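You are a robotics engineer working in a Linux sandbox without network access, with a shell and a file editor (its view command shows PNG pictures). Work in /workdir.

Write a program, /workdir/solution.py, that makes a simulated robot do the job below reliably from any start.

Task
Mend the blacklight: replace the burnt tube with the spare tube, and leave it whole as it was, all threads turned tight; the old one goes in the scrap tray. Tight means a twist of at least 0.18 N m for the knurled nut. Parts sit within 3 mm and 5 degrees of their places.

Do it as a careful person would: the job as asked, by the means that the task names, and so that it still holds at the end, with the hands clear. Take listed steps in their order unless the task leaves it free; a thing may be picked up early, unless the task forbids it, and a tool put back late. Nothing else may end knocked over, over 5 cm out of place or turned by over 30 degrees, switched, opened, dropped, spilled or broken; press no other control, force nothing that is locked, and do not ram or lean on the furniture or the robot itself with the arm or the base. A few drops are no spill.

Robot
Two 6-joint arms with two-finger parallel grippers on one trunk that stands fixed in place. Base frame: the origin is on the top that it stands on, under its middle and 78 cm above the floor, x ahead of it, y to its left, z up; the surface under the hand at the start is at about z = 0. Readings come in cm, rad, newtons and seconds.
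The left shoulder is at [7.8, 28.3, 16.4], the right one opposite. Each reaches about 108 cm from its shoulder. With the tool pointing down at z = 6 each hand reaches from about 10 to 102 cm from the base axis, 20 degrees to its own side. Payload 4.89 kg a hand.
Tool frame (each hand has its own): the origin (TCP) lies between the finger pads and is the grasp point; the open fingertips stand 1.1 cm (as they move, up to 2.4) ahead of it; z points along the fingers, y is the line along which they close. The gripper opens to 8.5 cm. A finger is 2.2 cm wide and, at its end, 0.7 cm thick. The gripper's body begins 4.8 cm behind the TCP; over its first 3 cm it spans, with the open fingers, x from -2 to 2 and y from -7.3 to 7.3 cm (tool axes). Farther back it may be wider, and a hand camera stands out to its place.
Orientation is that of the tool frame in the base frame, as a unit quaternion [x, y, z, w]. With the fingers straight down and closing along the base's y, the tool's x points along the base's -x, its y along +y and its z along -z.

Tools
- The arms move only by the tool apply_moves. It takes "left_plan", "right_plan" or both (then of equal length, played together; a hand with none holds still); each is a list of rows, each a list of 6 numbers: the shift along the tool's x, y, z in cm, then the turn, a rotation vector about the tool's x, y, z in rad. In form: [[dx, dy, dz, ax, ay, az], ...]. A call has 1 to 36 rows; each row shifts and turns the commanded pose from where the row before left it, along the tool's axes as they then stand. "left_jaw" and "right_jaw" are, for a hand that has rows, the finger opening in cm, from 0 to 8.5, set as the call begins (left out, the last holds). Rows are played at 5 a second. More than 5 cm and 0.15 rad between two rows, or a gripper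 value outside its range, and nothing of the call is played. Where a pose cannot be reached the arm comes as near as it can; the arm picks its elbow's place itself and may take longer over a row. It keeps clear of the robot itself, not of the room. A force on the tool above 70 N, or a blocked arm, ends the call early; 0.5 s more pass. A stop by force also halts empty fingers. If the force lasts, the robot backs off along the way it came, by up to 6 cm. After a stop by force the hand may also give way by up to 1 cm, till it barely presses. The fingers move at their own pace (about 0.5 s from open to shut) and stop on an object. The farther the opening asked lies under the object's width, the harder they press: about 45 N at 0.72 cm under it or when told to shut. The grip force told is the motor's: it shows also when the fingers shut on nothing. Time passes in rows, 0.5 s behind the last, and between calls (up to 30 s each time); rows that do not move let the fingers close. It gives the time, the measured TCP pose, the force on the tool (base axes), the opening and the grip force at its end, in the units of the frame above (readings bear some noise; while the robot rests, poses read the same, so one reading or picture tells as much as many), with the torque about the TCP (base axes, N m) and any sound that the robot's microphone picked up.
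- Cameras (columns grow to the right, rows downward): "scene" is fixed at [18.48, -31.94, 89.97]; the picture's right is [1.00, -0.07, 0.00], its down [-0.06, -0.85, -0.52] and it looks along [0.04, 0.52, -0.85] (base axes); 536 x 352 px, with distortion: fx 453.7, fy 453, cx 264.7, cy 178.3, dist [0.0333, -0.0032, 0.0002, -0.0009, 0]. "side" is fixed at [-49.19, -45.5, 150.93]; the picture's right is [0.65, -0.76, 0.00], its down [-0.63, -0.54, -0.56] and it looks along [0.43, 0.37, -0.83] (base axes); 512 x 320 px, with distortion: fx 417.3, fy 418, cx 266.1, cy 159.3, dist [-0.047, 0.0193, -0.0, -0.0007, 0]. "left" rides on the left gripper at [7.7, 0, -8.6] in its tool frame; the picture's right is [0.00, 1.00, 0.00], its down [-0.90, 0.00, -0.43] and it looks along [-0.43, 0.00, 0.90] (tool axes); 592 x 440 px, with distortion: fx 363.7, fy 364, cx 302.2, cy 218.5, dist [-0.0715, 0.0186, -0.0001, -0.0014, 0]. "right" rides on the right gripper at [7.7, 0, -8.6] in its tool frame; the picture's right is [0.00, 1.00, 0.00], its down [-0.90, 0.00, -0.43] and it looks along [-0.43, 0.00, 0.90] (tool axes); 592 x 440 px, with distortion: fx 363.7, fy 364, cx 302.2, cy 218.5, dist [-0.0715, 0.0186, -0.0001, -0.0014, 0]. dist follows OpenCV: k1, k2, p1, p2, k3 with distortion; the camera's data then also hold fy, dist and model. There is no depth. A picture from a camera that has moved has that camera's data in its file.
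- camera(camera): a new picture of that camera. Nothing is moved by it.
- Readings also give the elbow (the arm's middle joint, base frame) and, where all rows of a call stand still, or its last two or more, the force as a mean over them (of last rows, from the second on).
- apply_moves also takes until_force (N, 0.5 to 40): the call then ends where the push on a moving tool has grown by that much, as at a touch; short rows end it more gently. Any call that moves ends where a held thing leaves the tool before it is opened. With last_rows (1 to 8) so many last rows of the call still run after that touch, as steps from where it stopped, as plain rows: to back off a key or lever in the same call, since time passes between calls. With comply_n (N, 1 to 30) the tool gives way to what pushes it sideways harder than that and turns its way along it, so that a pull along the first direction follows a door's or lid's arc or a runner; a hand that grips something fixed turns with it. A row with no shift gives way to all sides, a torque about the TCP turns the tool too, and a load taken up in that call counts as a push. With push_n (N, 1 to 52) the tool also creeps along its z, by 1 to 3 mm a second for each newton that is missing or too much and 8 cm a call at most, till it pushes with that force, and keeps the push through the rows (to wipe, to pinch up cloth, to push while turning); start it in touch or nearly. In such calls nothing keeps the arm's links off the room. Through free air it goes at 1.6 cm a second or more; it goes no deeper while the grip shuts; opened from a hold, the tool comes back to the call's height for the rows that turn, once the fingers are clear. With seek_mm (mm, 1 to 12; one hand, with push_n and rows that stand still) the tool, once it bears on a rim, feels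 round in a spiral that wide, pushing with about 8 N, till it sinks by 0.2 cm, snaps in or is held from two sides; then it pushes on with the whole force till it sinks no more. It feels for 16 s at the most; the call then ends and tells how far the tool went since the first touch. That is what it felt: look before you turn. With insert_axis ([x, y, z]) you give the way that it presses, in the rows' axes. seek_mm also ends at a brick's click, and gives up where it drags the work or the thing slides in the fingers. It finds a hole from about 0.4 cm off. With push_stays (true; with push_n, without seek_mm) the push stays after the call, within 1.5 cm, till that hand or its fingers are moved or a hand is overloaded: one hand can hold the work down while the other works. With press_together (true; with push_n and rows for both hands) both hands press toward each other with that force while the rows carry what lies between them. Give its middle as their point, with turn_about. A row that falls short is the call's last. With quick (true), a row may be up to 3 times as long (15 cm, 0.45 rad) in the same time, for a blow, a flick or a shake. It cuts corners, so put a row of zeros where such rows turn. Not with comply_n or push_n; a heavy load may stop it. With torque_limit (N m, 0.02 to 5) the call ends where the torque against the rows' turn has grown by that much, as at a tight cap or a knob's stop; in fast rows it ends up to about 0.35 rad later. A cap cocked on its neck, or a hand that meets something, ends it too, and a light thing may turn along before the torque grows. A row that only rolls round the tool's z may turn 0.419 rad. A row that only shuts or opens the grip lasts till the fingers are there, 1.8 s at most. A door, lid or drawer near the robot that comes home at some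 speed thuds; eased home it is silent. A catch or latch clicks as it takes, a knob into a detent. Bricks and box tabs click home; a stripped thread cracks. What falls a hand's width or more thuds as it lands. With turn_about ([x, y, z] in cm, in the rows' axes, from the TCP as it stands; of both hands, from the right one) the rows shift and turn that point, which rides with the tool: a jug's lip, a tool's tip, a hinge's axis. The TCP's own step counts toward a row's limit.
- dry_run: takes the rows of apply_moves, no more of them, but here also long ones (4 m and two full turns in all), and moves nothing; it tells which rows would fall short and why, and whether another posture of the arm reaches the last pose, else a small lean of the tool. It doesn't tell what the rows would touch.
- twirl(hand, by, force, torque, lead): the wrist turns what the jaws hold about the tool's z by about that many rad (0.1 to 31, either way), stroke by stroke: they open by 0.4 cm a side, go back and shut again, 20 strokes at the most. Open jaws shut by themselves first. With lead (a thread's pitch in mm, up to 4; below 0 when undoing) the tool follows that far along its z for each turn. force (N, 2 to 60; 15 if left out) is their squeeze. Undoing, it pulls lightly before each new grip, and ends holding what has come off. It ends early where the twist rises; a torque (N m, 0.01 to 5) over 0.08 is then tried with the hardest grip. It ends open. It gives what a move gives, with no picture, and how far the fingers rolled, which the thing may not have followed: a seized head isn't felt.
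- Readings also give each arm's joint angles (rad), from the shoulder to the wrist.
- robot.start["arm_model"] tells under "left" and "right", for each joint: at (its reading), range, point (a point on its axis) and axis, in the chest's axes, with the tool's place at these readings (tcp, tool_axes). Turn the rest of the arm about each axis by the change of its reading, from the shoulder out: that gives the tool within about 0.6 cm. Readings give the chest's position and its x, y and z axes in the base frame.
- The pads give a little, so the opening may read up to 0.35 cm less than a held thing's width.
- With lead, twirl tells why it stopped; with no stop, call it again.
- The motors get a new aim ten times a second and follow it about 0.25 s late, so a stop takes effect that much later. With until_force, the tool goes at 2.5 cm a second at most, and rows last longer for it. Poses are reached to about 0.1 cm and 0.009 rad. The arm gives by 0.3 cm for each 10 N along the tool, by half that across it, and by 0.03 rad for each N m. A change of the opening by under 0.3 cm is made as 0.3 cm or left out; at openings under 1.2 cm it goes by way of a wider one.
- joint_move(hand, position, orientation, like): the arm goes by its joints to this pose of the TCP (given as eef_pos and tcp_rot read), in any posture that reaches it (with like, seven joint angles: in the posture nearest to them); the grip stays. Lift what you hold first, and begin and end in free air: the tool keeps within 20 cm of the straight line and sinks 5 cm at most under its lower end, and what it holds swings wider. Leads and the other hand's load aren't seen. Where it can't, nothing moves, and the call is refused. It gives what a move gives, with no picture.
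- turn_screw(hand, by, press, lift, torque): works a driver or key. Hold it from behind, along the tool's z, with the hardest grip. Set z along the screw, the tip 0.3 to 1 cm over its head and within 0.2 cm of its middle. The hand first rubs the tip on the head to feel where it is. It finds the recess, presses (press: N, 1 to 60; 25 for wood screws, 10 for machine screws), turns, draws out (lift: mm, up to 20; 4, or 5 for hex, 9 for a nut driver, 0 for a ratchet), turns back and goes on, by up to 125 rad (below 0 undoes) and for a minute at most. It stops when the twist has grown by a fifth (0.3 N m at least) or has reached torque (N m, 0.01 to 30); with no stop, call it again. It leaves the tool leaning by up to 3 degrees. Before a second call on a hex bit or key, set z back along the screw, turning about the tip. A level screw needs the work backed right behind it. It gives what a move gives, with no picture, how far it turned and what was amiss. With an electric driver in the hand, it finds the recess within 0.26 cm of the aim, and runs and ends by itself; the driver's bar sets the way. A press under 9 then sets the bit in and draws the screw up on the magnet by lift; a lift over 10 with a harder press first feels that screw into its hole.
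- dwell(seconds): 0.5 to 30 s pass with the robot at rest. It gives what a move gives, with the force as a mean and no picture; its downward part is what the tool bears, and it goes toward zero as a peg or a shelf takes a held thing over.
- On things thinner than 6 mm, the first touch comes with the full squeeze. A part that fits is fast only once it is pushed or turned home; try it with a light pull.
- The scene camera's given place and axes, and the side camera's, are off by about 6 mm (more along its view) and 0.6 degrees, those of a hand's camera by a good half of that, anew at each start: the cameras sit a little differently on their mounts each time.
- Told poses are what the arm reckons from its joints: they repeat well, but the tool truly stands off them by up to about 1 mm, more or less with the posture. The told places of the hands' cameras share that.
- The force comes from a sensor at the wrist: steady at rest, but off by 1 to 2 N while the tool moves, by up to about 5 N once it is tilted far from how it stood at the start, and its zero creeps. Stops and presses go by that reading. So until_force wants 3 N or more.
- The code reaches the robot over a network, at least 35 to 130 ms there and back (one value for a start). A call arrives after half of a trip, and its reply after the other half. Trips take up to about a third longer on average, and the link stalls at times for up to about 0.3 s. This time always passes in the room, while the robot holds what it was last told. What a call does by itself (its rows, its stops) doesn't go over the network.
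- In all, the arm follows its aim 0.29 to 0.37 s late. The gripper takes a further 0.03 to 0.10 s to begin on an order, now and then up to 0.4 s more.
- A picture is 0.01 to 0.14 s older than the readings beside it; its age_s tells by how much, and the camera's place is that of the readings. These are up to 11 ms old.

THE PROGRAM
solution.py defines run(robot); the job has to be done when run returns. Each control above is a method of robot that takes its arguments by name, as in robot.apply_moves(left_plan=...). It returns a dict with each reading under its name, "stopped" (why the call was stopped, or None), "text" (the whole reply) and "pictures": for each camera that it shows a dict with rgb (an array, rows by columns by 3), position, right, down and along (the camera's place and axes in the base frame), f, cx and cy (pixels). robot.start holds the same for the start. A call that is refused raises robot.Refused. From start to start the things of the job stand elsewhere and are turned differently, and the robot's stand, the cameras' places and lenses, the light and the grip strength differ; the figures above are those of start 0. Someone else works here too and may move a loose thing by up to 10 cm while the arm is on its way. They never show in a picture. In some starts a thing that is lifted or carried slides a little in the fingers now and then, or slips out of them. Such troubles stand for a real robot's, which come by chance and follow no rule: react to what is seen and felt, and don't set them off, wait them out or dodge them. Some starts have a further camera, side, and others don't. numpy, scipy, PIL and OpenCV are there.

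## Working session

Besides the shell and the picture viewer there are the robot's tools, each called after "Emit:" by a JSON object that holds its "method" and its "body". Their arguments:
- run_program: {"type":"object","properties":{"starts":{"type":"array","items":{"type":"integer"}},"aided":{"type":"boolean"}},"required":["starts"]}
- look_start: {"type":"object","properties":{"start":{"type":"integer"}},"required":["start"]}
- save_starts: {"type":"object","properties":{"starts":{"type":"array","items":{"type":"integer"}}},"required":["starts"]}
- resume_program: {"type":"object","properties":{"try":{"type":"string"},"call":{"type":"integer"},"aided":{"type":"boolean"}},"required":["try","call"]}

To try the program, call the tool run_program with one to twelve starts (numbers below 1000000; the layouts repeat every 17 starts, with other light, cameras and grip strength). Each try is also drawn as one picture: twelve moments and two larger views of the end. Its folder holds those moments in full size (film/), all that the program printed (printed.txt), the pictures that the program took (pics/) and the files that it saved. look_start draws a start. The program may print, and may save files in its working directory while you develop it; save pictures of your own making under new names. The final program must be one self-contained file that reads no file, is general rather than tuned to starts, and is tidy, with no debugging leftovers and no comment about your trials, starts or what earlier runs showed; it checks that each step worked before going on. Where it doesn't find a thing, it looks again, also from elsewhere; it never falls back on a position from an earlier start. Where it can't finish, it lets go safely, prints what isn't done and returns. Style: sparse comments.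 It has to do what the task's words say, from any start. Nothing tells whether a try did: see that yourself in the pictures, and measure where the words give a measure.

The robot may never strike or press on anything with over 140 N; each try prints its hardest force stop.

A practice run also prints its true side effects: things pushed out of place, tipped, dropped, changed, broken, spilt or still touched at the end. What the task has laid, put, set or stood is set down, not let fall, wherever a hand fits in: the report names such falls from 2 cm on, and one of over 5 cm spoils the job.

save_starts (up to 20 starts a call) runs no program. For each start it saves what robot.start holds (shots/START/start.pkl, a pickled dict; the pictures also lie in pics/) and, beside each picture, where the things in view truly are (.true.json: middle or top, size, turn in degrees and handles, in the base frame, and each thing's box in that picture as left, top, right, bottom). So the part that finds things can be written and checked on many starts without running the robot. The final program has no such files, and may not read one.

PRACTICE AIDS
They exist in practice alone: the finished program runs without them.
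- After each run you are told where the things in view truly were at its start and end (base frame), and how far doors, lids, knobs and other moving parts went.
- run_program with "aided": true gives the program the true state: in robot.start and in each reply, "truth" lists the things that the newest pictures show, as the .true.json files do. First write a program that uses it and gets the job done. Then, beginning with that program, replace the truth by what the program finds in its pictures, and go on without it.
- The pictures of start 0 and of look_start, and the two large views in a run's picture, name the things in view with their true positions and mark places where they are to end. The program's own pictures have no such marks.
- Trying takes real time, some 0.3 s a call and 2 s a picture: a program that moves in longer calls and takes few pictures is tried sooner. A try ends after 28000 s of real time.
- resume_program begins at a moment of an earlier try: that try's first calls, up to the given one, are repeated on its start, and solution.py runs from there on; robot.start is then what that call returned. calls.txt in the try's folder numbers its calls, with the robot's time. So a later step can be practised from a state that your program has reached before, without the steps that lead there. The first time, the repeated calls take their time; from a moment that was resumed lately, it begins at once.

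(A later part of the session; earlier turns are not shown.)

```bash
cd /workdir && cat src/d_match.py && cat t64.py && ls runs/042_start207 runs/042_start207/film && cat runs/042_start207/printed.txt
```

```text
# ---------------------------------------------------------------- matching shapes to pictures

Match = namedtuple("Match", "shape pose edges colour shown score good")
RANDOM = np.random.default_rng(0)


def moved(pose, steps):
    """The pose after steps of six numbers (shift, turn) in its own axes."""
    steps = np.asarray(steps, float)
    change = np.tile(np.eye(4), (*steps.shape[:-1], 1, 1))
    change[..., :3, :3], change[..., :3, 3] = turn(steps[..., 3:]), steps[..., :3]
    return pose @ change


def draw(view, poses, points, tangents=None):
    """Pixels of a thing's points at these poses, and the edges' normals there as complex numbers."""
    axes = np.swapaxes(poses[..., :3, :3], -1, -2)
    placed = points @ axes + poses[..., None, :3, 3]
    pixels = view.project(placed)
    if tangents is None:
        return pixels
    along = view.project(placed + 0.05 * tangents @ axes) - pixels
    normals = along[..., 1] - 1j * along[..., 0]
    return pixels, normals / (abs(normals) + 1e-9)


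def eye_in(view, pose):
    return carry(inverse(pose), view.camera[:3, 3])


def colour_fit(view, shape, poses, eye):
    shares = []
    for colour, spots in shape.spots.items():
        pixels = draw(view, poses, spots[in_sight(shape.solids, spots, eye)])
        clear = view.pick(view.clear, pixels)
        shares.append(((view.pick(view.colours[colour], pixels) * clear).sum(-1) + 0.25) / (clear.sum(-1) + 0.5))
    return np.mean(shares, 0)


def rate(view, shape, poses, blur):
    """How well each of many nearby poses suits the picture."""
    eye = eye_in(view, poses[0])
    points, tangents = shape.outline(eye)
    thin = 1 + int(len(points) * blur / 400)
    pixels, normals = draw(view, poses, points[::thin], tangents[::thin])
    agree = (view.pick(view.field(blur), pixels) * np.conj(normals * normals)).real
    shown = view.pick(view.clear, pixels).mean(-1)
    merit = agree.mean(-1) + shown * (0.5 * colour_fit(view, shape, poses, eye) - 0.45)
    return merit / max(shown.max(), 0.2)


def pair_edges(view, shape, pose, reach):
    """The shape's points that have an edge of like slant within reach, with that edge."""
    points, tangents = shape.outline(eye_in(view, pose))
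    pixels, normals = draw(view, pose, points, tangents)
    clear = view.pick(view.clear, pixels) > 0
    gap, index = view.tree.query(view.key(pixels, normals * normals), distance_upper_bound=reach + 1.2)
    found = clear & np.isfinite(gap)
    return points[found], view.edges[index[found]], normals[found], clear


def misses(view, pose, points, edges, normals):
    offsets = draw(view, pose, points) - edges
    return offsets[:, 0] * normals.real + offsets[:, 1] * normals.imag


def solve(residuals, steps, spread):
    """Robust least squares for steps that are expected within spread; a spread of 0 holds one."""
    free = np.flatnonzero(spread)
    for _ in range(3):
        now = residuals(steps)
        slopes = np.column_stack([(residuals(steps + 1e-4 * np.eye(len(steps))[i]) - now) / 1e-4 for i in free])
        weighted = slopes.T * 0.3 / (1 + (now / 0.8) ** 2)
        pull = 1 / np.square(spread)[free]
        steps = steps.copy()
        steps[free] -= np.linalg.solve(weighted @ slopes + np.diag(pull), weighted @ now + pull * steps[free])
    return steps


def judge(view, shape, pose):
    *pairs, clear = pair_edges(view, shape, pose, 1.0)
    edges = np.exp(-0.5 * (misses(view, pose, *pairs) / 1.1) ** 2).sum() / max(clear.sum(), 15)
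    colour = float(colour_fit(view, shape, pose, eye_in(view, pose)))
    shown = float(clear.mean()) if len(clear) else 0.0
    good = edges > shape.least[0] and colour > shape.least[1]
    if shape is PANE and abs(pose[2, 2]) < 0.6:  # on edge, its glass hardly shows a colour
        good = good or edges > 0.62 and colour > 0.45
    return Match(shape, pose, edges, colour, shown, shown * (edges + 0.5 * colour - 0.5), good and shown > 0.12)


def settle(view, shape, pose, spread, steps=np.zeros(6)):
    """Draws the shape onto the nearest edges."""
    for reach in (2.0, 1.3, 1.0):
        pairs = pair_edges(view, shape, moved(pose, steps), reach)[:3]
        steps = solve(lambda trial: misses(view, moved(pose, trial), *pairs), steps, spread)
    return judge(view, shape, moved(pose, steps))


def locate(view, shape, pose, spread, tries=1200):
    """The best fit of the shape near a pose; spread is the doubt along and about its own axes."""
    spread = np.asarray(spread, float)
    best, scatter = np.zeros((1, 6)), spread
    for blur, keep in ((4.0, 30), (2.5, 16), (1.5, 8), (1.0, 8)):
        steps = np.vstack([best, best[RANDOM.integers(len(best), size=tries)]])
        steps[len(best):] += RANDOM.normal(size=(tries, 6)) * scatter * RANDOM.uniform(0.2, 1.2, (tries, 1))
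        rating = rate(view, shape, moved(pose, steps), blur) - 0.004 * ((steps / (spread + 1e-9)) ** 2).sum(1)
        best, scatter, tries = steps[np.argsort(-rating)[:keep]], 0.4 * scatter, max(500, tries // 2)
    fits = [settle(view, shape, pose, spread, steps) for steps in (np.zeros(6), *best[::3])]
    return max(fits, key=lambda fit: fit.score)


def scan(view, shape, z, centre, reach, count=4, cell=0.3):
    """Likely level poses of the shape with its origin at height z, from a top view of the picture."""
    half = int((reach + shape.size[0] / 2) / cell)
    ticks = np.arange(-half, half + 1) * cell
    grid = np.stack(np.meshgrid(centre[0] + ticks, centre[1] + ticks, [z + shape.top], indexing="ij"), -1)[:, :, 0]
    pixels = view.project(grid)
    slants, clear = view.pick(view.field(2.0), pixels), view.pick(view.clear, pixels)
    normals = np.sqrt(slants)
    dx, dy = (normals.real * step[..., 0] + normals.imag * step[..., 1] for step in np.gradient(pixels, axis=(0, 1)))
    slants = abs(slants) * np.exp(2j * np.arctan2(dy, dx))
    points, tangents = shape.outline(UP * 1e3)
    level = (abs(points[:, 2] - shape.top) < 0.85) & (abs(tangents[:, 2]) < 0.6)
    points, headings = points[level], np.arctan2(tangents[level, 1], tangents[level, 0])
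    layers = [slants.real, slants.imag] + [view.pick(view.colours[c], pixels) * clear for c in shape.spots]
    span = int(norm(shape.size[:2]) / 2 / cell) + 2

    def response(layer, spots, weights, yaw):
        kernel = np.zeros((2 * span + 1,) * 2, np.float32)
        np.add.at(kernel, tuple((spots @ turn(UP * yaw).T / cell + span).round().astype(int).T[:2]), weights)
        return cv2.filter2D(np.float32(layer), -1, kernel / len(spots), borderType=cv2.BORDER_CONSTANT)

    scores = []
    for yaw in shape.yaws:
        wanted = -np.exp(2j * (headings + yaw))
        scores.append(response(layers[0], points, wanted.real, yaw) + response(layers[1], points, wanted.imag, yaw))
        for layer, spots in zip(layers[2:], shape.spots.values()):
            scores[-1] += response(layer, spots, 0.5 / len(shape.spots), yaw)
    best, which = np.max(scores, 0), np.argmax(scores, 0)
    best[np.linalg.norm(grid[..., :2] - centre[:2], axis=2) > reach] = 0
    peaks = np.argwhere((best == maximum_filter(best, 7)) & (best > 0.25))
    peaks = sorted(map(tuple, peaks), key=lambda peak: -best[peak])[:count]
    return [flat(*grid[peak][:2], z, shape.yaws[which[peak]]) for peak in peaks]


def calibrate(views, shape, pose, mount):
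    """The camera's true seat on the hand and the shape's true pose, from views from several sides."""
    def seen_at(view, steps):
        return view.camera @ inverse(moved(view.told @ mount, steps[:6])) @ moved(pose, steps[6:])

    spread = np.array([0.45, 0.45, 0.6, 0.007, 0.007, 0.007, 1, 1, 0, 0, 0, 0.05])
    starts = [locate(view, shape, pose, [0.5, 0.5, 0.3, 0.004, 0.004, 0.015]).pose for view in views]
    steps = np.zeros(12)
    for reach in (1.0, 2.0, 1.3, 1.0):
        pairs = [pair_edges(view, shape, start, reach)[:3] for view, start in zip(views, starts)]
        for _ in range(2):
            steps = solve(lambda trial: np.concatenate(
                [misses(view, seen_at(view, trial), *pair) for view, pair in zip(views, pairs)]), steps, spread)
        starts = [seen_at(view, steps) for view in views]
    worst = min(judge(view, shape, start).edges for view, start in zip(views, starts))
    return moved(mount, steps[:6]), moved(pose, steps[6:]), worst
from raw import *
run='042_start209'; mount,pose,worst=mount_of(run,(13,5)); print(mount[:3,3],pose[:3,3],worst)
b=Bench([np.array([6,-42,0.]),np.array([6,42,0.])]); b.mounted={b.spare}; b.place_lamp(pose); G=b.plates[0].shape
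for p,z in ((b.plates[2],.4),(b.plates[1],1.25)): p.pose,p.lost=flat(22.6,5.1,z,-PI/2),False
v=raw(run,326,mount,G.width); hold=inverse(down(3,0,fingertip(G.width)+.25-G.height/2,0))
m=locate(v,G,v.tool@hold,[.4,.08,.35,.01,.04,.008]); print('guard',m.pose[:3,3],m[2:]); hold=inverse(v.tool)@m.pose
v.hide(m.pose,G.bulk); ims=[]
for shape in (b.lamp_as_built(),FOOT):
    for f in (settle,locate):
        k=f(v,shape,pose,np.array([.25,.25,0,0,0,.01])); print(f.__name__,k.pose[:3,3],np.round(k[2:6],2),k.good,shape.least)
    for c,sp in shape.spots.items():
        sp=sp[in_sight(shape.solids,sp,eye_in(v,k.pose))]; px=draw(v,k.pose,sp); cl=v.pick(v.clear,px)>0; print('  ',c,sp[cl].tolist(),v.pick(v.colours[c],px)[cl].round(1))
    ims.append(overlay(v,shape,k.pose,scale=1.5))
cv2.imwrite('v/a.png',np.hstack(ims))
for n in (329,332,336):
    v=raw(run,n,mount,G.width); v.hide(v.tool@hold,[box(*G.size/2)]); b.lamp.lost=True
    print(n,[(f.pose[:2,3].round(1).tolist(),np.round(f[2:6],2).tolist(),round(b.credit(v,b.lamp,f),2)) for f in b.candidates(v,b.lamp)])
runs/042_start207:
calls.txt
film
film.png
pics
printed.txt
solution.py

runs/042_start207/film:
00_0s.png
01_24s.png
02_63s.png
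03_93s.png
04_120s.png
05_154s.png
06_217s.png
07_271s.png
08_337s.png
09_421s.png
10_581s.png
11_670s.png
The lamp bezel slipped out of the fingers.
A nut is tightened to 0.36 N m.
A nut is tightened to 0.38 N m.
The blacklight is mended and the burnt tube lies in the scrap tray.
```

```bash
cd /workdir && grep -n "FOOT" src/*.py && sed -n '/^def lamp_shape/,/^$/p' src/c_shapes.py && grep -n -A4 "^FOOT" src/c_shapes.py && sed -n '/def find_colours/,/^$/p' src/b_view.py && cat src/f_hands.py | sed -n 1,260p
```

```text
src/c_shapes.py:210:DISTANT_SPARE, TRAY, LEAFLET, FOOT = distant_tube_shape(), tray_shape(), leaflet_shape(), foot_shape()
src/c_shapes.py:211:FOOT.solids.append(box(10.4, 2.9, (BASE_TOP, 7.1)))
src/e_bench.py:256:            for shape in (self.lamp_as_built(), FOOT):
src/e_bench.py:319:            return [locate(view, shape, pose, [0.6, 0.6, 0, 0, 0, 0.04]) for shape in (self.lamp_as_built(True), FOOT)
def lamp_shape(plates=(), nuts=(), loose_edges=False):
    """The lamp with these plates on it and nuts at these ends."""
    shape = foot_shape()
    for part in (HOUSING, *plates):
        shape.include(part, UP * (shape.top + part.top), loose_edges or not plates)
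        shape.top += part.height
    for end in nuts:
        shape.include(NUT, np.array([end * STUD_X, 0, shape.top + NUT.top]), loose_edges)
    return shape

211:FOOT.solids.append(box(10.4, 2.9, (BASE_TOP, 7.1)))
    def find_colours(self):
        grey = np.median(self.rgb[:260][self.rgb[:260].mean(2) > np.percentile(self.rgb[:260].mean(2), 55)], 0)
        r, g, b = np.moveaxis(np.log((self.rgb + 8) / (grey + 8)), 2, 0)
        light = (r + g + b) / 3
        stripes = cv2.morphologyEx(light, cv2.MORPH_TOPHAT, cv2.getStructuringElement(cv2.MORPH_ELLIPSE, (23, 23)))



# ---------------------------------------------------------------- taking and putting

    """A part slipped or something has moved: the step has to be begun anew."""


Grasp = namedtuple("Grasp", "cost tool hold opening width")
OPEN, RAIL_OPENING, SQUEEZE, CAMERA = 8.5, 1.05, 0.3, (7.7, 0, -8.6)
LEVELS = (4.0, 8.7, 9.7, 12.0, 19.0)  # heights at which a load may be carried
LANE_X = 22.0  # detours pass here, between the robot and the leaflet


def openings(shape):
    if shape in PLATES:
        return shape.width + 1.0, shape.width + 0.5
    return (3.7, 3.1) if shape in NUTS else (3.4, 2.4, 1.9)


def twins(shape):
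    """The turns that leave a shape the same, each with how far it leans the hand sideways."""
    if shape in (NUT, UPTURNED_NUT):
        return [(flat(0, 0, 0, yaw), 0.0) for yaw in np.arange(20) * PI / 10]
    leans = (0.0,) if shape in PLATES else (0.0, -0.13, 0.13, -0.26, 0.26, -0.38, 0.38)
    return [(flat(0, 0, 0, yaw) @ frame(axes=turn([lean, 0, 0])), abs(lean)) for yaw in (0, PI) for lean in leans]


def best_along(shape):
    """A plate is held off its middle, so that the camera looks past its end."""
    return 3.0 if shape in PLATES else 0.0


def is_plain(shape, hold):
    """Whether a thing sits in the fingers as it must for fitting."""
    grip = inverse(hold)
    slack = 0.2 if shape in NUTS else 2.5 if shape in PLATES else 1.3
    return (abs(grip[0, 3] - best_along(shape)) < slack and tilt_of(grip) > PI - 0.13
            and grip[2, 3] < fingertip(shape.width) + 0.25)


def unease(tool):
    """Low for a hand that has its camera to the right and does not hang over what stands behind the work."""
    ahead = tool[:3, :3] @ np.array([[10, 0, -7], [0, 6, -4.8], [0, -6, -4.8], [0, 0, -25]]).T
    return 0.1 * abs(wrap(yaw_of(tool) + PI / 2)) + 0.12 * max(0, (ahead[0] - 0.7 * ahead[2]).max() - 2.7)


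def alike(a, b):
    return apart(a, b) < 0.6 and norm(a[:3, :3] - b[:3, :3]) < 0.05


def pinches(shape, pose):
    """Ways to grip a plate by an end, with one finger in its window; only a finger's corner holds in the pane's."""
    width, air = PLATE_END - shape.window, 0.6 * abs(pose[2, 1])
    floor, leans = (0.1, [0.3, 0.6, 0.9]) if shape is PANE else (0.25 - shape.top - air, [0, 0.3, 0.6, 0.9])
    for end, side, lean in product((0, PI), (-1, 1), {*leans, *np.negative(leans)}):
        tips = frame([PLATE_END - width / 2, 0, floor + 1.1 * abs(np.sin(lean))], turn([lean, 0, 0]))
        grip = flat(0, 0, 0, end) @ tips @ down(0, 0, fingertip(width), side * PI / 2)
        tool = pose @ grip
        cost = 3 + 3 * abs(lean) + unease(tool) - 2 * pose[:2, 2] @ tool[:2, 0]
        yield Grasp(cost, tool, inverse(grip), width + 0.7, width)


def rail_grips(shape, pose):
    """Ways to grip a plate that stands on its edge, by its upper rail."""
    upright = frame(axes=turn([-np.sign(pose[2, 1]) * PI / 2, 0, 0]))
    for along, yaw, depth, opening in product((0, 3, -3), (0, PI), (1.8, 1.0), (2.8, 1.9)):
        grip = upright @ down(along, 0, shape.width / 2 - depth + fingertip(shape.height), yaw)
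        cost = 5 - depth - 0.5 * opening + 0.2 * abs(along) + unease(pose @ grip)
        yield Grasp(cost, pose @ grip, inverse(grip), opening, shape.height)


def odd_grips(pose):
    """Ways to grip a nut that lies on its rim from any side, to fetch it out of a corner."""
    for yaw, lean in product(np.arange(16) * PI / 8, (0, 0.3, 0.5, 0.7, 0.9, 1.2)):
        tool = flat(*pose[:3, 3], yaw) @ frame(axes=turn([0, -lean, 0])) @ down(0, 0, fingertip(NUT.width) - 0.35, 0)
        yield Grasp(4.5 + lean + unease(tool), tool, inverse(tool) @ pose, 3.6, NUT.height)


def grasps(shape, pose):
    """Ways to grip a thing, the plainest first. A nut that is to be turned over is taken with the camera low."""
    alongs = (0.0, 0.5, -0.5) if shape in NUTS else (0.0, 1.5, -1.5, 3.0, -3.0, 4.5, -4.5, 6.0, -6.0)
    raises = (0.0, 0.25, 0.7) if shape in NUTS else (0.0, 0.25)
    best_pitch = 0.6 * (shape in (TIPPED_NUT, UPTURNED_NUT))
    found = list(pinches(shape, pose) if shape in PLATES else odd_grips(pose) if shape is TIPPED_NUT else ())
    if shape in PLATES and abs(pose[2, 1]) > 0.85:
        found += rail_grips(shape, pose)
    for (twin, lean), along, pitch, (rank, opening), raised in product(twins(shape), alongs, np.arange(-3, 4) * 0.3,
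                                                                       enumerate(openings(shape)), raises):
        if raised and (lean or pitch):
            continue
        grip = frame([along, 0, 0], turn([0, pitch, 0])) @ down(0, 0, 0, 0)
        tips = corners(box(1.1, opening / 2 + 0.7, [fingertip(shape.width)] * 2))
        margin = 0.1 if lean else 0.25 + max(raised, 0.6 * min(abs(pose[2, 1]), 0.3) * (shape in PLATES))
        depth = (margin - shape.height / 2 - carry(twin @ grip, tips)[:, 2].min()) / -(twin @ grip)[2, 2]
        if depth < fingertip(shape.width) + (-0.2 if shape is TIPPED_NUT else 0.9 * abs(pitch) - 0.12):
            grip = grip @ frame(-UP * depth)
            tool = pose @ twin @ grip
            cost = (1.5 if shape in NUTS else 0.2) * abs(along - best_along(shape)) + 0.2 * rank + unease(tool)
            cost += 1.6 * abs(pitch - best_pitch) + 3 * lean + min(6 * raised, 2)
            if twin[0, 0] < 0 and shape in (TIPPED_NUT, *PLATES):
                cost += 1.5
                grip = flat(0, 0, 0, PI * (shape is TIPPED_NUT)) @ grip
            cost += 2.2 * (shape in PLATES and not is_plain(shape, inverse(grip)))
            found.append(Grasp(cost, tool, inverse(grip), opening, shape.width))
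    return sorted(found, key=lambda grasp: grasp.cost)


class Hand(Arm):
    """An arm with its camera and its load; hold is the load's pose in the frame of the aim."""

    def __init__(self, robot, name):
        super().__init__(robot, name)
        self.mount, self.load, self.hold = np.eye(4), None, None

    @property
    def pressing(self):
        return self.reading("finger_force") > 5

    @property
    def pinching(self):
        return self.load.shape in PLATES and self.opening < self.load.shape.width - 0.6

    def releases(self):
        """Openings that let the load go, the widest first."""
        return (self.opening + 0.8,) if self.pinching else openings(self.load.shape)

    def turns(self):
        """How the load may be turned for setting down. A pinched plate may be set on an edge, to topple flat."""
        shape, ways = self.load.shape, []
        if not self.pinching:
            return twins(shape)
        rolls = (1.1,) if self.opening < RAIL_OPENING else (0.0, 0.3, 0.6, 0.9)
        for (twin, _), roll in product(twins(shape), {*rolls, *np.negative(rolls)}):
            edge = np.array([0, np.sign(roll) * shape.width / 2, shape.top])
            ways.append((twin @ frame([0, np.clip(roll, -0.6, 0.6), 0] - edge, turn([roll, 0, 0])) @ frame(edge), 0.0))
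        return ways

    def look(self):
        view = View(self.robot.camera(camera=self.name)["pictures"][self.name], self.mount)
        view.hide(self.pose, fingers(self.opening))
        return view

    def play(self, poses, jaw=None, **options):
        done = super().play(poses, jaw, **options)
        log_move(self, done)  # DEV
        if self.load:
            self.load.pose = self.aim @ self.hold
            if not self.pressing:
                print(f"The {self.load.name} slipped out of the fingers.")
                self.load.lost, self.load = True, None
                log("SLIP")  # DEV
                raise Again
        return done

    def points(self):
        """Points of the tool and of its load, in the tool frame."""
        load = np.zeros((0, 3))
        if self.load:
            load = carry(self.hold, filled(box(*self.load.shape.size / 2), 1.0))
        return tool_points(self.opening), load

    def raised(self, pose, level):
        """The pose, high enough for the tool and its load to be above this level."""
        return shifted(pose, UP * max(0, level - carry(pose, np.vstack(self.points()))[:, 2].min()))

    def measure_hold(self, view):
        """Finds how the load sits in the fingers; False if it does not show."""
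        shape, pose = self.load.shape, self.aim @ self.hold
        spread = np.array([0.1, 0.07, 0.4, 0, 0.01, 0] if shape in NUTS else [0.4, 0.08, 0.35, 0.01, 0.04, 0.008])
        if self.pinching:
            spread = np.array([0.1, 0.3, 0.3, 0.04, 0.03, 0.01])
        match = best_of([locate(view, guise, pose, spread)
                         for guise in ((NUT, UPTURNED_NUT) if shape in (NUT, UPTURNED_NUT) else (shape,))], 0.84)
        if not self.pinching and not (match.good and match.edges > (0.7 if shape in PLATES else 0.62)):
            slides = product((-0.6, 0, 0.6), np.arange(-3, 4) / 4) if shape in NUTS else product(range(-7, 8, 2), [0])
            best = best_of([locate(view, match.shape, pose @ frame([slide, 0, 0], turn([0, pitch, 0])),
                                   spread * [2.5, 1, 1.5, 1, 4, 1]) for slide, pitch in slides])
            match = best if best.good and best.score > match.score + 0.08 else match
        fair = match.edges > 0.7 * shape.least[0] and match.colour > 0.8 * shape.least[1]
        match = match._replace(good=fair or likely(match))
        log("hold", match, self.load, inverse(self.aim) @ match.pose)  # DEV
        if match.good:
            self.load.shape, self.load.pose, self.hold = match.shape, match.pose, inverse(self.aim) @ match.pose
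        return match.good


class Worker:
    """Finds, takes, carries and sets down parts. The right hand works; the left one fetches."""

    def __init__(self, robot):
        self.right, self.left = Hand(robot, "right"), Hand(robot, "left")
        self.hand = self.right
        self.bench = Bench([self.right.base, self.left.base])

    def use(self, hand):
        if hand is not self.hand:
            self.hand.park()
            self.hand = hand
            hand.come_to(down(28, 22, 40, 0) if hand is self.left else down(25, 0, 42, 0))

    def is_clear(self, poses):
        tool, load = self.hand.points()
        points, least = np.vstack([tool, load]), min(0, self.bench.robot_gap(carry(self.hand.aim, load)) - 0.2)
        return all(self.bench.clearance(np.vstack([carry(pose, points), self.hand.wrist_points(pose)]),
                                        self.hand.load) > 0.7
                   and self.bench.robot_gap(carry(pose, load)) > least for pose in poses)

    def reaches(self, hand, pose):
        return hand.within_reach(pose) and self.bench.clearance(hand.wrist_points(pose)) > 1

    def route(self, goal, *beyond):
        """Waypoints to a pose above the goal that pass over everything, if the arm can go on from there."""
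        hand = self.hand
        if not all(self.reaches(hand, pose) for pose in (goal, *beyond)):
            return None
        refused = 0
        for level, turn_at in product(LEVELS if hand.load else (11.5,), (None, 0.5, 0.25, 0.75, 0, 1)):
            start, end = hand.raised(hand.aim, level), hand.raised(goal, level)
            ways = [start, end]
            if turn_at is not None:
                middle = start[:3, 3] + turn_at * (end[:3, 3] - start[:3, 3])
                middle[0] = max(LANE_X, min(start[0, 3], end[0, 3]))
                ways[1:1] = frame(middle, start[:3, :3]), frame(middle, end[:3, :3])
            poses = [pose for a, b in zip(ways, ways[1:]) for pose in hand.line(a, b, 1.5)]
            if refused < 2 and all(map(hand.within_reach, ways[1:])) and self.is_clear([end, start, *poses]):
                if hand.can_go(*ways, goal, *beyond):
                    return ways
                refused += 1
        return None

    def travel(self, goal, jaw=None):
        ways = self.route(goal)
        return bool(ways) and self.hand.go(*ways, goal, jaw=jaw)

    def viewpoints(self, part):
        """Poses from which to look for a part: over its last place, then over the whole table."""
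        if part.pose is not None and part is not self.bench.lamp:
            x, y, _ = part.pose[:3, 3]
            for hand, (shift, z), side in product((self.right, self.left), ((1, 26), (7, 26), (1, 33)), (1, -1)):
                pose = down(np.clip(x + side * shift, 14, 30), y, z, PI * (side < 0))
                if hand is self.right or y > 25:
                    yield hand, pose
        y = 0 if self.bench.lamp.pose is None else self.bench.lamp.pose[1, 3]
        for y in (y, 24, -20, 10, -8):
            yield self.right, down(26, y, 41, 0)
        for x, y, yaw in ((24, -8, PI), (24, 16, PI), (28, -34, -PI / 2)):
            yield self.right, down(x, y, 36, yaw)
        for x, y, yaw in ((30, 28, 0), (30, 46, 0), (28, 62, 0), (30, 40, PI)):
            yield self.left, down(x, y, 36, yaw)

    def find(self, part):
        """Looks for the part till it is found; gives the picture that shows it."""
        for _ in range(2):
            for hand, pose in self.viewpoints(part):
                if hand.within_reach(pose) and (hand is self.hand or not self.hand.load):
                    self.use(hand)
                    if self.travel(pose, None if hand.load else OPEN):
                        view = hand.look()
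                        if hand.load:
```

View /workdir/runs/042_start207/film.png

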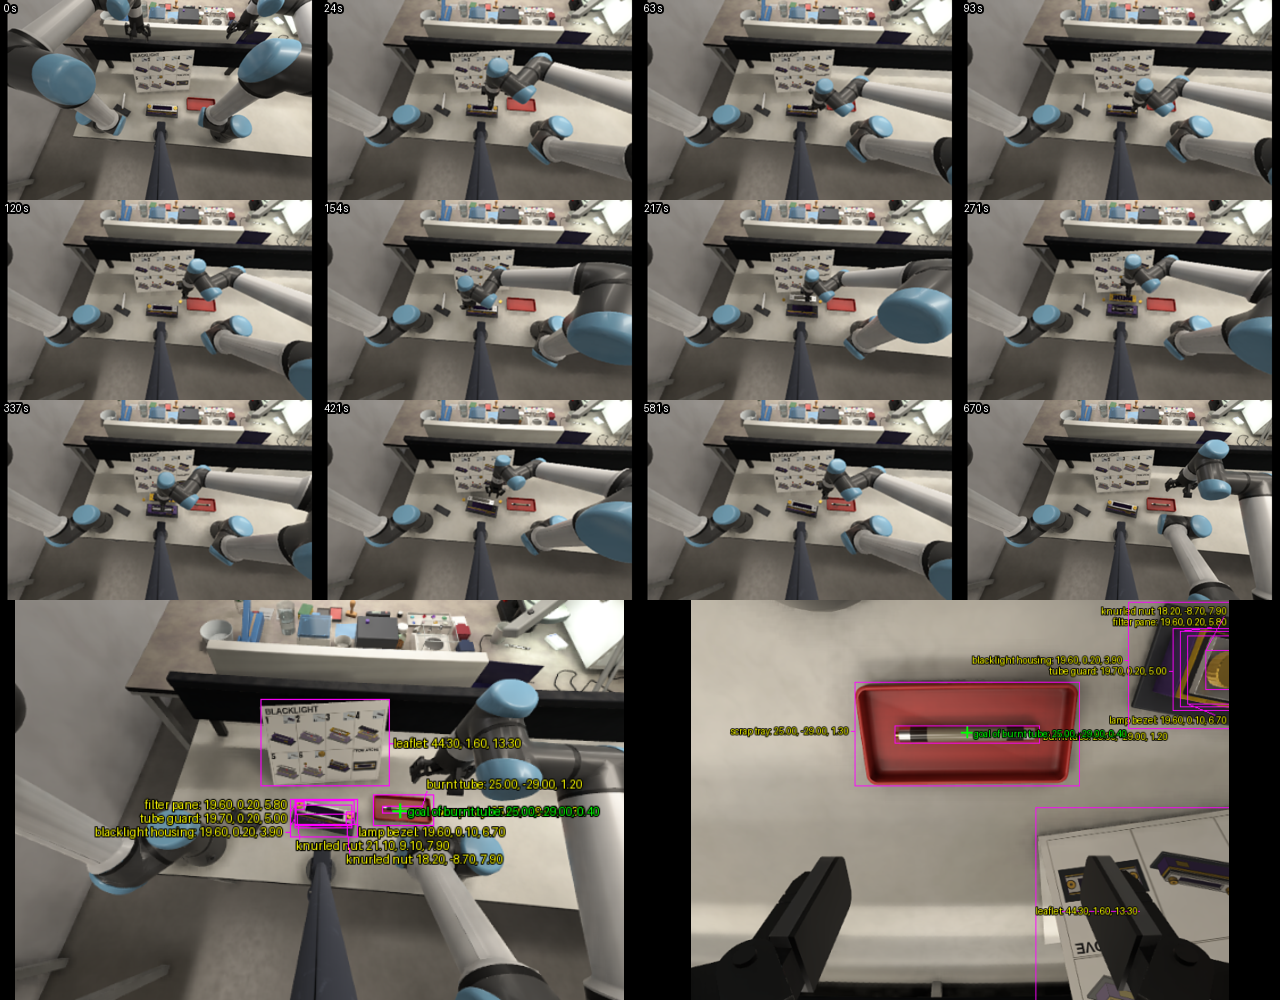

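```bash
cd /workdir && sed -n 260,498p src/f_hands.py
```

```text
                        if hand.load:
                            view.hide(hand.load.pose, [box(*hand.load.shape.size / 2)])
                        if self.bench.search(view, part):
                            return view
            part.mistaken = []
        raise Trouble(f"the {part.name} was not found")

    def look_over(self):
        """Takes a picture of the table round the lamp from high up."""
        self.use(self.right)
        if self.bench.lamp.lost:
            self.find(self.bench.lamp)
        x, y, _ = self.bench.lamp.pose[:3, 3]
        if not any(self.travel(down(x + 9, share * y, 40, 0), OPEN) for share in (1, 0.7, 0.3)):
            raise Trouble("the table cannot be looked over")
        view = self.right.look()
        self.bench.survey(view)
        return view

    def has_room(self, part, tool, opening):
        """Whether the fingers can get to this pose and shut on the part."""
        points, shut = tool_points(opening), tool_points(min(opening, part.shape.width))
        return all(self.bench.clearance(carry(tool, swept), part) > 0.05
                   for swept in (points, points - 2 * UP, points - 4 * UP, shut))

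    def plan_grasp(self, part, failed):
        """The first grasp that has room and that an arm reaches, with the way there."""
        fetch = 0 if part.pose[1, 3] > 20 else 2
        options = [(grasp.cost // 1.3 + extra, hand, grasp) for grasp in grasps(part.shape, part.pose)
                   for hand, extra in ((self.right, 0), (self.left, fetch + 0.5))]
        ruled_out = {hand: [grasp.tool for grasp in failed] for hand in (self.right, self.left)}
        top = carry(part.pose, corners(box(*0.35 * part.shape.size[:2], [part.shape.height / 2] * 2)))
        for _, hand, grasp in sorted(options, key=lambda option: option[0]):
            if (self.reaches(hand, grasp.tool) and not any(alike(grasp.tool, tool) for tool in ruled_out[hand])
                    and self.has_room(part, grasp.tool, grasp.opening)):
                hover = grasp.tool @ frame(-UP * 7)
                hover = hover if tilt_of(grasp.tool) < PI - 0.1 else at_height(hover, max(14, hover[2, 3]))
                tracked = part.shape not in TUBES and grasp.width > RAIL_OPENING
                if tracked and not self.bench.shows(part, top, carry(hover, CAMERA)):
                    continue
                self.use(hand)
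                ways = self.route(hover, grasp.tool)
                if ways:
                    return grasp, [*ways, hover]
                ruled_out[hand].append(grasp.tool)
        return None, None

    def take(self, part):
        """Ends with the part in a hand, lifted off its place."""
        bench, failed = self.bench, []
        for _ in range(12):
            if part in bench.mounted and bench.lamp.lost:
                self.find(bench.lamp)
            if part.lost:
                bench.refresh(self.find(part), part)
            shape, planned = part.shape, part.pose
            grasp, ways = self.plan_grasp(part, failed)
            hand = self.hand
            if not grasp:
                log("NO GRASP", None, part)  # DEV
                self.work_free(part)
                failed = []
                continue
            log("grasp", None, part, None, hand.name, grasp.cost, grasp.opening, grasp.hold[:3, 3])  # DEV
            if not hand.go(*ways, jaw=grasp.opening):
                failed.append(grasp)
                hand.go(hand.raised(hand.aim, 20))
                self.look_over()
            elif grasp.width > RAIL_OPENING and not bench.track(hand.look(), part):  # a standing plate is edge-on here
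                part.mistaken.append(planned)
                failed.append(grasp)
            elif (part.shape is shape and apart(planned, part.pose) < 1.5
                  and angle_between(planned, part.pose) < (0.45 if shape in NUTS else 0.15)):
                tool = part.pose @ inverse(planned) @ grasp.tool
                if not any(self.has_room(part, tool, grasp.opening - slack) for slack in (0, 0.2)):
                    continue
                hand.go(tool @ inverse(grasp.tool) @ hand.aim, tool @ frame(-UP * 3))
                hand.touch(tool, 5, 0.4)
                if apart(hand.aim, tool) < (0.3 if grasp.width == shape.width else 0.6):
                    hand.grip(grasp.width - SQUEEZE)
                    if hand.pressing and (shape is TIPPED_NUT or abs(hand.opening - grasp.width) < 0.3):
                        bench.vacated.append(Part(shape, part.pose))
                        if not is_plain(shape, grasp.hold):
                            part.awkward.append(part.pose)
                        hand.load, hand.hold, part.mistaken = part, inverse(hand.aim) @ tool @ grasp.hold, []
                        return self.lift()
                    hand.grip(grasp.opening)
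                log("MISSED", None, part)  # DEV
                failed.append(grasp)
                hand.go(ways[-1])
                if not bench.track(hand.look(), part):
                    part.mistaken.append(planned)
        raise Trouble(f"the {part.name} could not be gripped")

    def way_out(self, part):
        """The shift that draws a steep plate off what it leans on, or a hemmed-in thing into the open."""
        bench, pose, shape = self.bench, part.pose, part.shape
        slope = np.arcsin(pose[2, 1])
        if shape in PLATES and abs(slope) > 0.4:
            return -np.sign(slope) * ray(yaw_of(pose) + PI / 2) * (shape.width * (1 - np.cos(slope)) / 2 + 1.2)
        area = carry(pose, filled(box(*shape.size[:2] / 2 + 1, 0), 0.5))

        def crowding(shift):
            points = area + np.outer([0.4, 0.7, 1], shift)[:, None]
            return np.mean(covered(points, bench.others(part), 0) | ~bench.bare(points))

        yaws = yaw_of(pose) + np.array([0, PI]) if shape in TUBES else np.arange(8) * PI / 4  # a tube would roll away
        return min((3 * ray(yaw) for yaw in yaws), key=crowding)

    def work_free(self, part):
        """For a part that offers no grip: drags it with the shut fingers, or has it looked for again."""
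        bench, hand, planned = self.bench, self.right, part.pose
        if part in bench.mounted:
            bench.lamp.lost = True
            return
        self.look_over()
        shift, part.lost = self.way_out(part), True
        top = min(part.shape.height / (abs(planned[2, 2]) + 0.01), part.shape.width) / 2
        for yaw in yaw_of(planned) + np.array([1, 3, 0, 2]) * PI / 2:
            tools = (down(*planned[:3, 3] + UP * (top + fingertip(0) + 0.1) + aside * ray(yaw), yaw)
                     for aside in (0, 0.4, -0.4))
            tool = next((tool for tool in tools if self.has_room(part, tool, 0)), None)
            if tool is not None and self.route(at_height(tool, 16), tool, shifted(tool, shift)):
                self.travel(at_height(tool, 16), OPEN)
                standing = part.shape in PLATES and abs(planned[2, 1]) > 0.95
                if standing or bench.track(hand.look(), part) and apart(planned, part.pose) < 1.5:
                    return self.drag(part, shifted(tool, part.pose[:3, 3] - planned[:3, 3]), shift)
                if not part.lost:
                    return
        part.mistaken.append(planned)

    def drag(self, part, tool, shift):
        hand = self.hand
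        log("DRAG", None, part, None, shift)  # DEV
        hand.go(at_height(tool, hand.aim[2, 3]), shifted(tool, UP * 3), jaw=0)
        hand.touch(shifted(tool, -UP * 1.5), 3, 0.3)
        hand.play(hand.path([shifted(hand.aim, shift)], norm(shift) / 30), push_n=7)
        hand.aim = down(*hand.pose[:3, 3], yaw_of(hand.aim))
        hand.go(at_height(hand.aim, 16))
        part.pose, part.lost = shifted(part.pose, shift), True
        self.bench.refresh(self.find(part), part)

    def lift(self):
        hand, bench = self.hand, self.bench
        part, (_, load) = hand.load, hand.points()
        if part in bench.mounted:
            bench.mounted.remove(part)
            if hand.touch(shifted(hand.aim, UP * 0.8), 25, 0.12 if part.shape not in PLATES else 0.4):
                raise Trouble(f"the {part.name} does not come off")
        axis = min(bench.pillars, key=lambda pillar: norm(hand.aim[:2, 3] - pillar[0]))[0]
        away = np.append(part.pose[:2, 3] - axis, 0) / norm(part.pose[:2, 3] - axis)
        for distance in range(9):
            if bench.robot_gap(carry(shifted(hand.aim, away * distance + UP * 5), load)) > 0:
                break
        if distance:
            hand.go(shifted(hand.aim, UP * 0.5), step=0.8)
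            hand.touch(shifted(hand.aim, away * (distance + 0.5)), 3, 0.4)
        level = next((level for level in LEVELS
                      if level > part.pose[2, 3] and self.is_clear([hand.raised(hand.aim, level)])), 12.0)
        hand.go(hand.raised(hand.aim, level), step=2.5)
        return hand.measure_hold(hand.look())

    def plan_placing(self, goal, turns=None):
        """How to turn the load so that the hand has room at the goal, its opening there, and the way."""
        hand, shape = self.hand, self.hand.load.shape

        def cost(option):
            tool = goal @ option[0] @ inverse(hand.hold)
            backwards = shape in PLATES and (goal @ option[0])[:3, 0] @ self.bench.lamp.pose[:3, 0] < -0.1
            roll = hand.posture(tool)[1] - hand.posture(hand.aim)[1]
            return 3 * tilt_of(option[0]) + 2 * backwards + unease(tool) + 0.05 * abs(roll)

        for twin, lean in sorted(turns or hand.turns(), key=cost):
            tool = goal @ twin @ inverse(hand.hold)
            for opening in hand.releases()[bool(lean):]:
                points = carry(tool, tool_points(opening))
                rise = max(0.2 + 1.5 * lean, np.clip(0.1 - points[:, 2].min(), 0, 0.9))
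                if self.bench.clearance(points + UP * rise, hand.load) > 0.05:
                    ways = self.route(tool)
                    if ways:
                        return twin, lean, opening, ways
                    break
        return None

    def line_up(self, base, seat, gap, tolerance):
        """Brings the load to this gap over its seat on the base, measuring both in the same pictures."""
        hand = self.hand
        ends = corners(box(*hand.load.shape.size / 2))
        for attempt in range(5):
            view = hand.look()
            if not hand.measure_hold(view) and tolerance < 0.2:
                return False
            view.hide(hand.load.pose, hand.load.shape.bulk)
            if base in self.bench.parts and not self.bench.track(view, base):
                return False
            wanted = shifted(base.pose @ seat, UP * gap)
            miss = carry(wanted, ends) - carry(hand.load.pose, ends)
            if np.linalg.norm(miss * [1, 1, 0.3], axis=1).max() < tolerance * (1 + attempt / 3):
                break
            tool = wanted @ inverse(hand.hold)
            if not hand.go(at_height(tool, max(tool[2, 3], hand.aim[2, 3])), tool, step=2.5):
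                return False
            if tolerance >= 0.2:
                break
        return True

    def let_go(self, opening, rise=0.0):
        hand = self.hand
        if rise:
            hand.go(shifted(hand.aim, UP * rise), settle=0)
        hand.load.lost, hand.load = False, None
        hand.grip(opening)
        back = hand.aim @ frame(-UP * 3)
        hand.go(back, at_height(back, max(14, back[2, 3] + 4)), step=2.5)

    def lay(self, base, seat, turns=None):
        """Sets the load down at a seat on the base. None if the hand cannot get there."""
        hand, part = self.hand, self.hand.load
        plan = self.plan_placing(base.pose @ seat, turns)
        if not plan:
            return None
        twin, lean, opening, ways = plan
        if not (hand.go(*ways) and self.line_up(base, seat @ twin, 1.2, 0.3)):
            return False
        hand.touch(shifted(hand.aim, -UP * (part.pose[2, 3] - part.shape.height / 2 + 0.4)))
        self.let_go(opening, 1.2 * lean)
        part.pose = base.pose @ seat @ flat(0, 0, 0, yaw_of(twin))
        return self.bench.track(hand.look(), part, True) and apart(part.pose, base.pose @ seat) < 3

    def lay_aside(self, near, yaws, fit, turns=None, piles=()):
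        """Sets the load down on one of the piles or on a free spot of the table, if it can be where that is fit."""
        part = self.hand.load
        for wanted in (fit, None):
            spots = chain(piles, self.bench.free_spots(part, near, yaws, 3.0 if turns else 1.5))
            for spot in islice((spot for spot in spots if not wanted or wanted(spot)), 40):
                laid = self.lay(Part(part.shape, spot), np.eye(4), turns)
                if laid is not None:
                    return laid
        raise Trouble(f"there is no room to set the {part.name} down")
```

```bash
cd /workdir && awk '{print}' runs/042_start207/calls.txt | cut -c1-150 | grep -n "" | awk -F: '$1>205 && $1<300' | cut -d: -f2- | grep -v dry_run; ls runs/042_start207/pics | grep png | tr '\n' ' '; cat pm.py
```

```text
206 329.2 s apply_moves
207 330.6 s apply_moves
208 331.9 s apply_moves
209 333.2 s apply_moves
210 335.1 s apply_moves
211 337.0 s apply_moves
212 337.1 s camera
214 339.7 s apply_moves
215 339.8 s camera
216 341.5 s apply_moves
217 343.8 s apply_moves
218 345.1 s apply_moves
219 346.2 s apply_moves
220 346.3 s camera
222 348.8 s apply_moves
223 348.9 s camera
224 351.2 s apply_moves
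225 351.2 s camera
226 354.1 s apply_moves
227 354.1 s camera
228 357.7 s apply_moves
229 357.8 s camera
230 359.1 s apply_moves
231 360.8 s apply_moves
232 360.9 s camera
234 363.4 s apply_moves
235 363.4 s camera
236 365.2 s apply_moves
237 367.6 s apply_moves
238 368.9 s apply_moves
239 370.2 s apply_moves
240 370.3 s camera
242 372.2 s apply_moves
243 372.3 s camera
244 373.9 s apply_moves
245 374.0 s camera
246 375.6 s apply_moves
247 375.6 s camera
248 377.8 s apply_moves
249 377.9 s camera
250 380.3 s apply_moves
251 380.4 s camera
252 381.4 s apply_moves
253 383.1 s apply_moves
254 383.2 s camera
256 385.7 s apply_moves
257 385.8 s camera
258 387.5 s apply_moves
259 389.8 s apply_moves
260 391.1 s apply_moves
261 392.4 s apply_moves
262 392.5 s camera
264 394.7 s apply_moves
265 394.8 s camera
266 396.3 s apply_moves
267 396.4 s camera
268 398.7 s apply_moves
269 398.8 s camera
270 400.2 s apply_moves
272 401.6 s apply_moves
273 401.7 s camera
274 403.8 s apply_moves
275 403.9 s camera
276 405.4 s apply_moves
277 405.5 s camera
278 407.4 s apply_moves
279 407.5 s camera
280 409.2 s apply_moves
282 411.5 s apply_moves
284 415.7 s apply_moves
285 415.8 s camera
287 421.1 s apply_moves
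288 421.1 s camera
289 422.6 s apply_moves
290 424.9 s apply_moves
291 425.8 s apply_moves
292 427.1 s apply_moves
293 427.2 s camera
295 429.2 s apply_moves
296 429.3 s camera
297 430.9 s apply_moves
298 432.9 s apply_moves
299 434.6 s apply_moves
000_left.png 000_right.png 000_scene.png 000_side.png 009_right.png 013_right.png 016_right.png 019_right.png 023_right.png 026_right.png 030_right.png 034_right.png 037_right.png 041_right.png 045_right.png 049_right.png 076_right.png 079_right.png 086_right.png 089_right.png 093_right.png 119_right.png 122_right.png 128_right.png 131_right.png 135_right.png 141_right.png 144_right.png 150_right.png 153_right.png 157_right.png 163_right.png 166_right.png 172_right.png 175_right.png 178_right.png 185_right.png 188_right.png 193_right.png 197_right.png 200_right.png 207_right.png 210_right.png 216_right.png 220_right.png 223_right.png 228_right.png 231_right.png 234_right.png 236_right.png 248_right.png 251_right.png 256_right.png 259_right.png 261_right.png 263_right.png 266_right.png 269_right.png 272_right.png 277_right.png 280_right.png 282_right.png 284_right.png 287_right.png 289_right.png 292_right.png 295_right.png 300_right.png 303_right.png 305_right.png 308_right.png 312_right.png 314_right.png 316_right.png 318_right.png 324_right.png 328_right.png 333_right.png 336_right.png 341_right.png 344_right.png 348_right.png 353_right.png 356_right.png 361_right.png 364_right.png 370_right.png 373_right.png 376_right.png 379_right.png 382_right.png 385_right.png 387_right.png 389_right.png 391_right.png 394_right.png 397_right.png 402_right.png 405_right.png 407_right.png 430_right.png 434_right.png 439_right.png 442_right.png 444_right.png 471_right.png 474_right.png 477_right.png import sys,cv2,numpy as np
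ims=[]
for n in sys.argv[2:]:
    im=cv2.imread(f'runs/{sys.argv[1]}/pics/{int(n):03d}_right.png'); cv2.putText(im,n,(5,20),0,0.7,(0,0,255),2); ims.append(im)
while len(ims)%3: ims.append(0*ims[0])
cv2.imwrite('v/a.png',np.vstack([np.hstack(ims[i:i+3]) for i in range(0,len(ims),3)]))
```

```bash
cd /workdir && python3 - <<'E'
import re,os
calls=[l.split() for l in open('runs/042_start207/calls.txt') if 'camera' in l]
pics=sorted(p for p in os.listdir('runs/042_start207/pics') if p.endswith('right.png') and not p.startswith('000'))
for c,p in zip(calls,pics):
    if 330<float(c[1])<425: print(c[0],c[1],p,end=' | ')
E
python3 - <<'E'
import cv2,numpy as np
ims=[]
for n in (280,284,287,289,292,295,305,308,312,314,316,318):
    im=cv2.imread(f'/workdir/runs/042_start207/pics/{n:03d}_right.png'); cv2.putText(im,str(n),(5,30),0,1,(0,0,255),2); ims.append(cv2.resize(im,None,fx=.66,fy=.66,interpolation=cv2.INTER_AREA))
cv2.imwrite('/workdir/v/a.png',np.vstack([np.hstack(ims[i:i+4]) for i in range(0,12,4)]))
E
```

```text
212 337.1 248_right.png | 215 339.8 251_right.png | 220 346.3 256_right.png | 223 348.9 259_right.png | 225 351.2 261_right.png | 227 354.1 263_right.png | 229 357.8 266_right.png | 232 360.9 269_right.png | 235 363.4 272_right.png | 240 370.3 277_right.png | 243 372.3 280_right.png | 245 374.0 282_right.png | 247 375.6 284_right.png | 249 377.9 287_right.png | 251 380.4 289_right.png | 254 383.2 292_right.png | 257 385.8 295_right.png | 262 392.5 300_right.png | 265 394.8 303_right.png | 267 396.4 305_right.png | 269 398.8 308_right.png | 273 401.7 312_right.png | 275 403.9 314_right.png | 277 405.5 316_right.png | 279 407.5 318_right.png | 285 415.8 324_right.png | 288 421.1 328_right.png | 
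```

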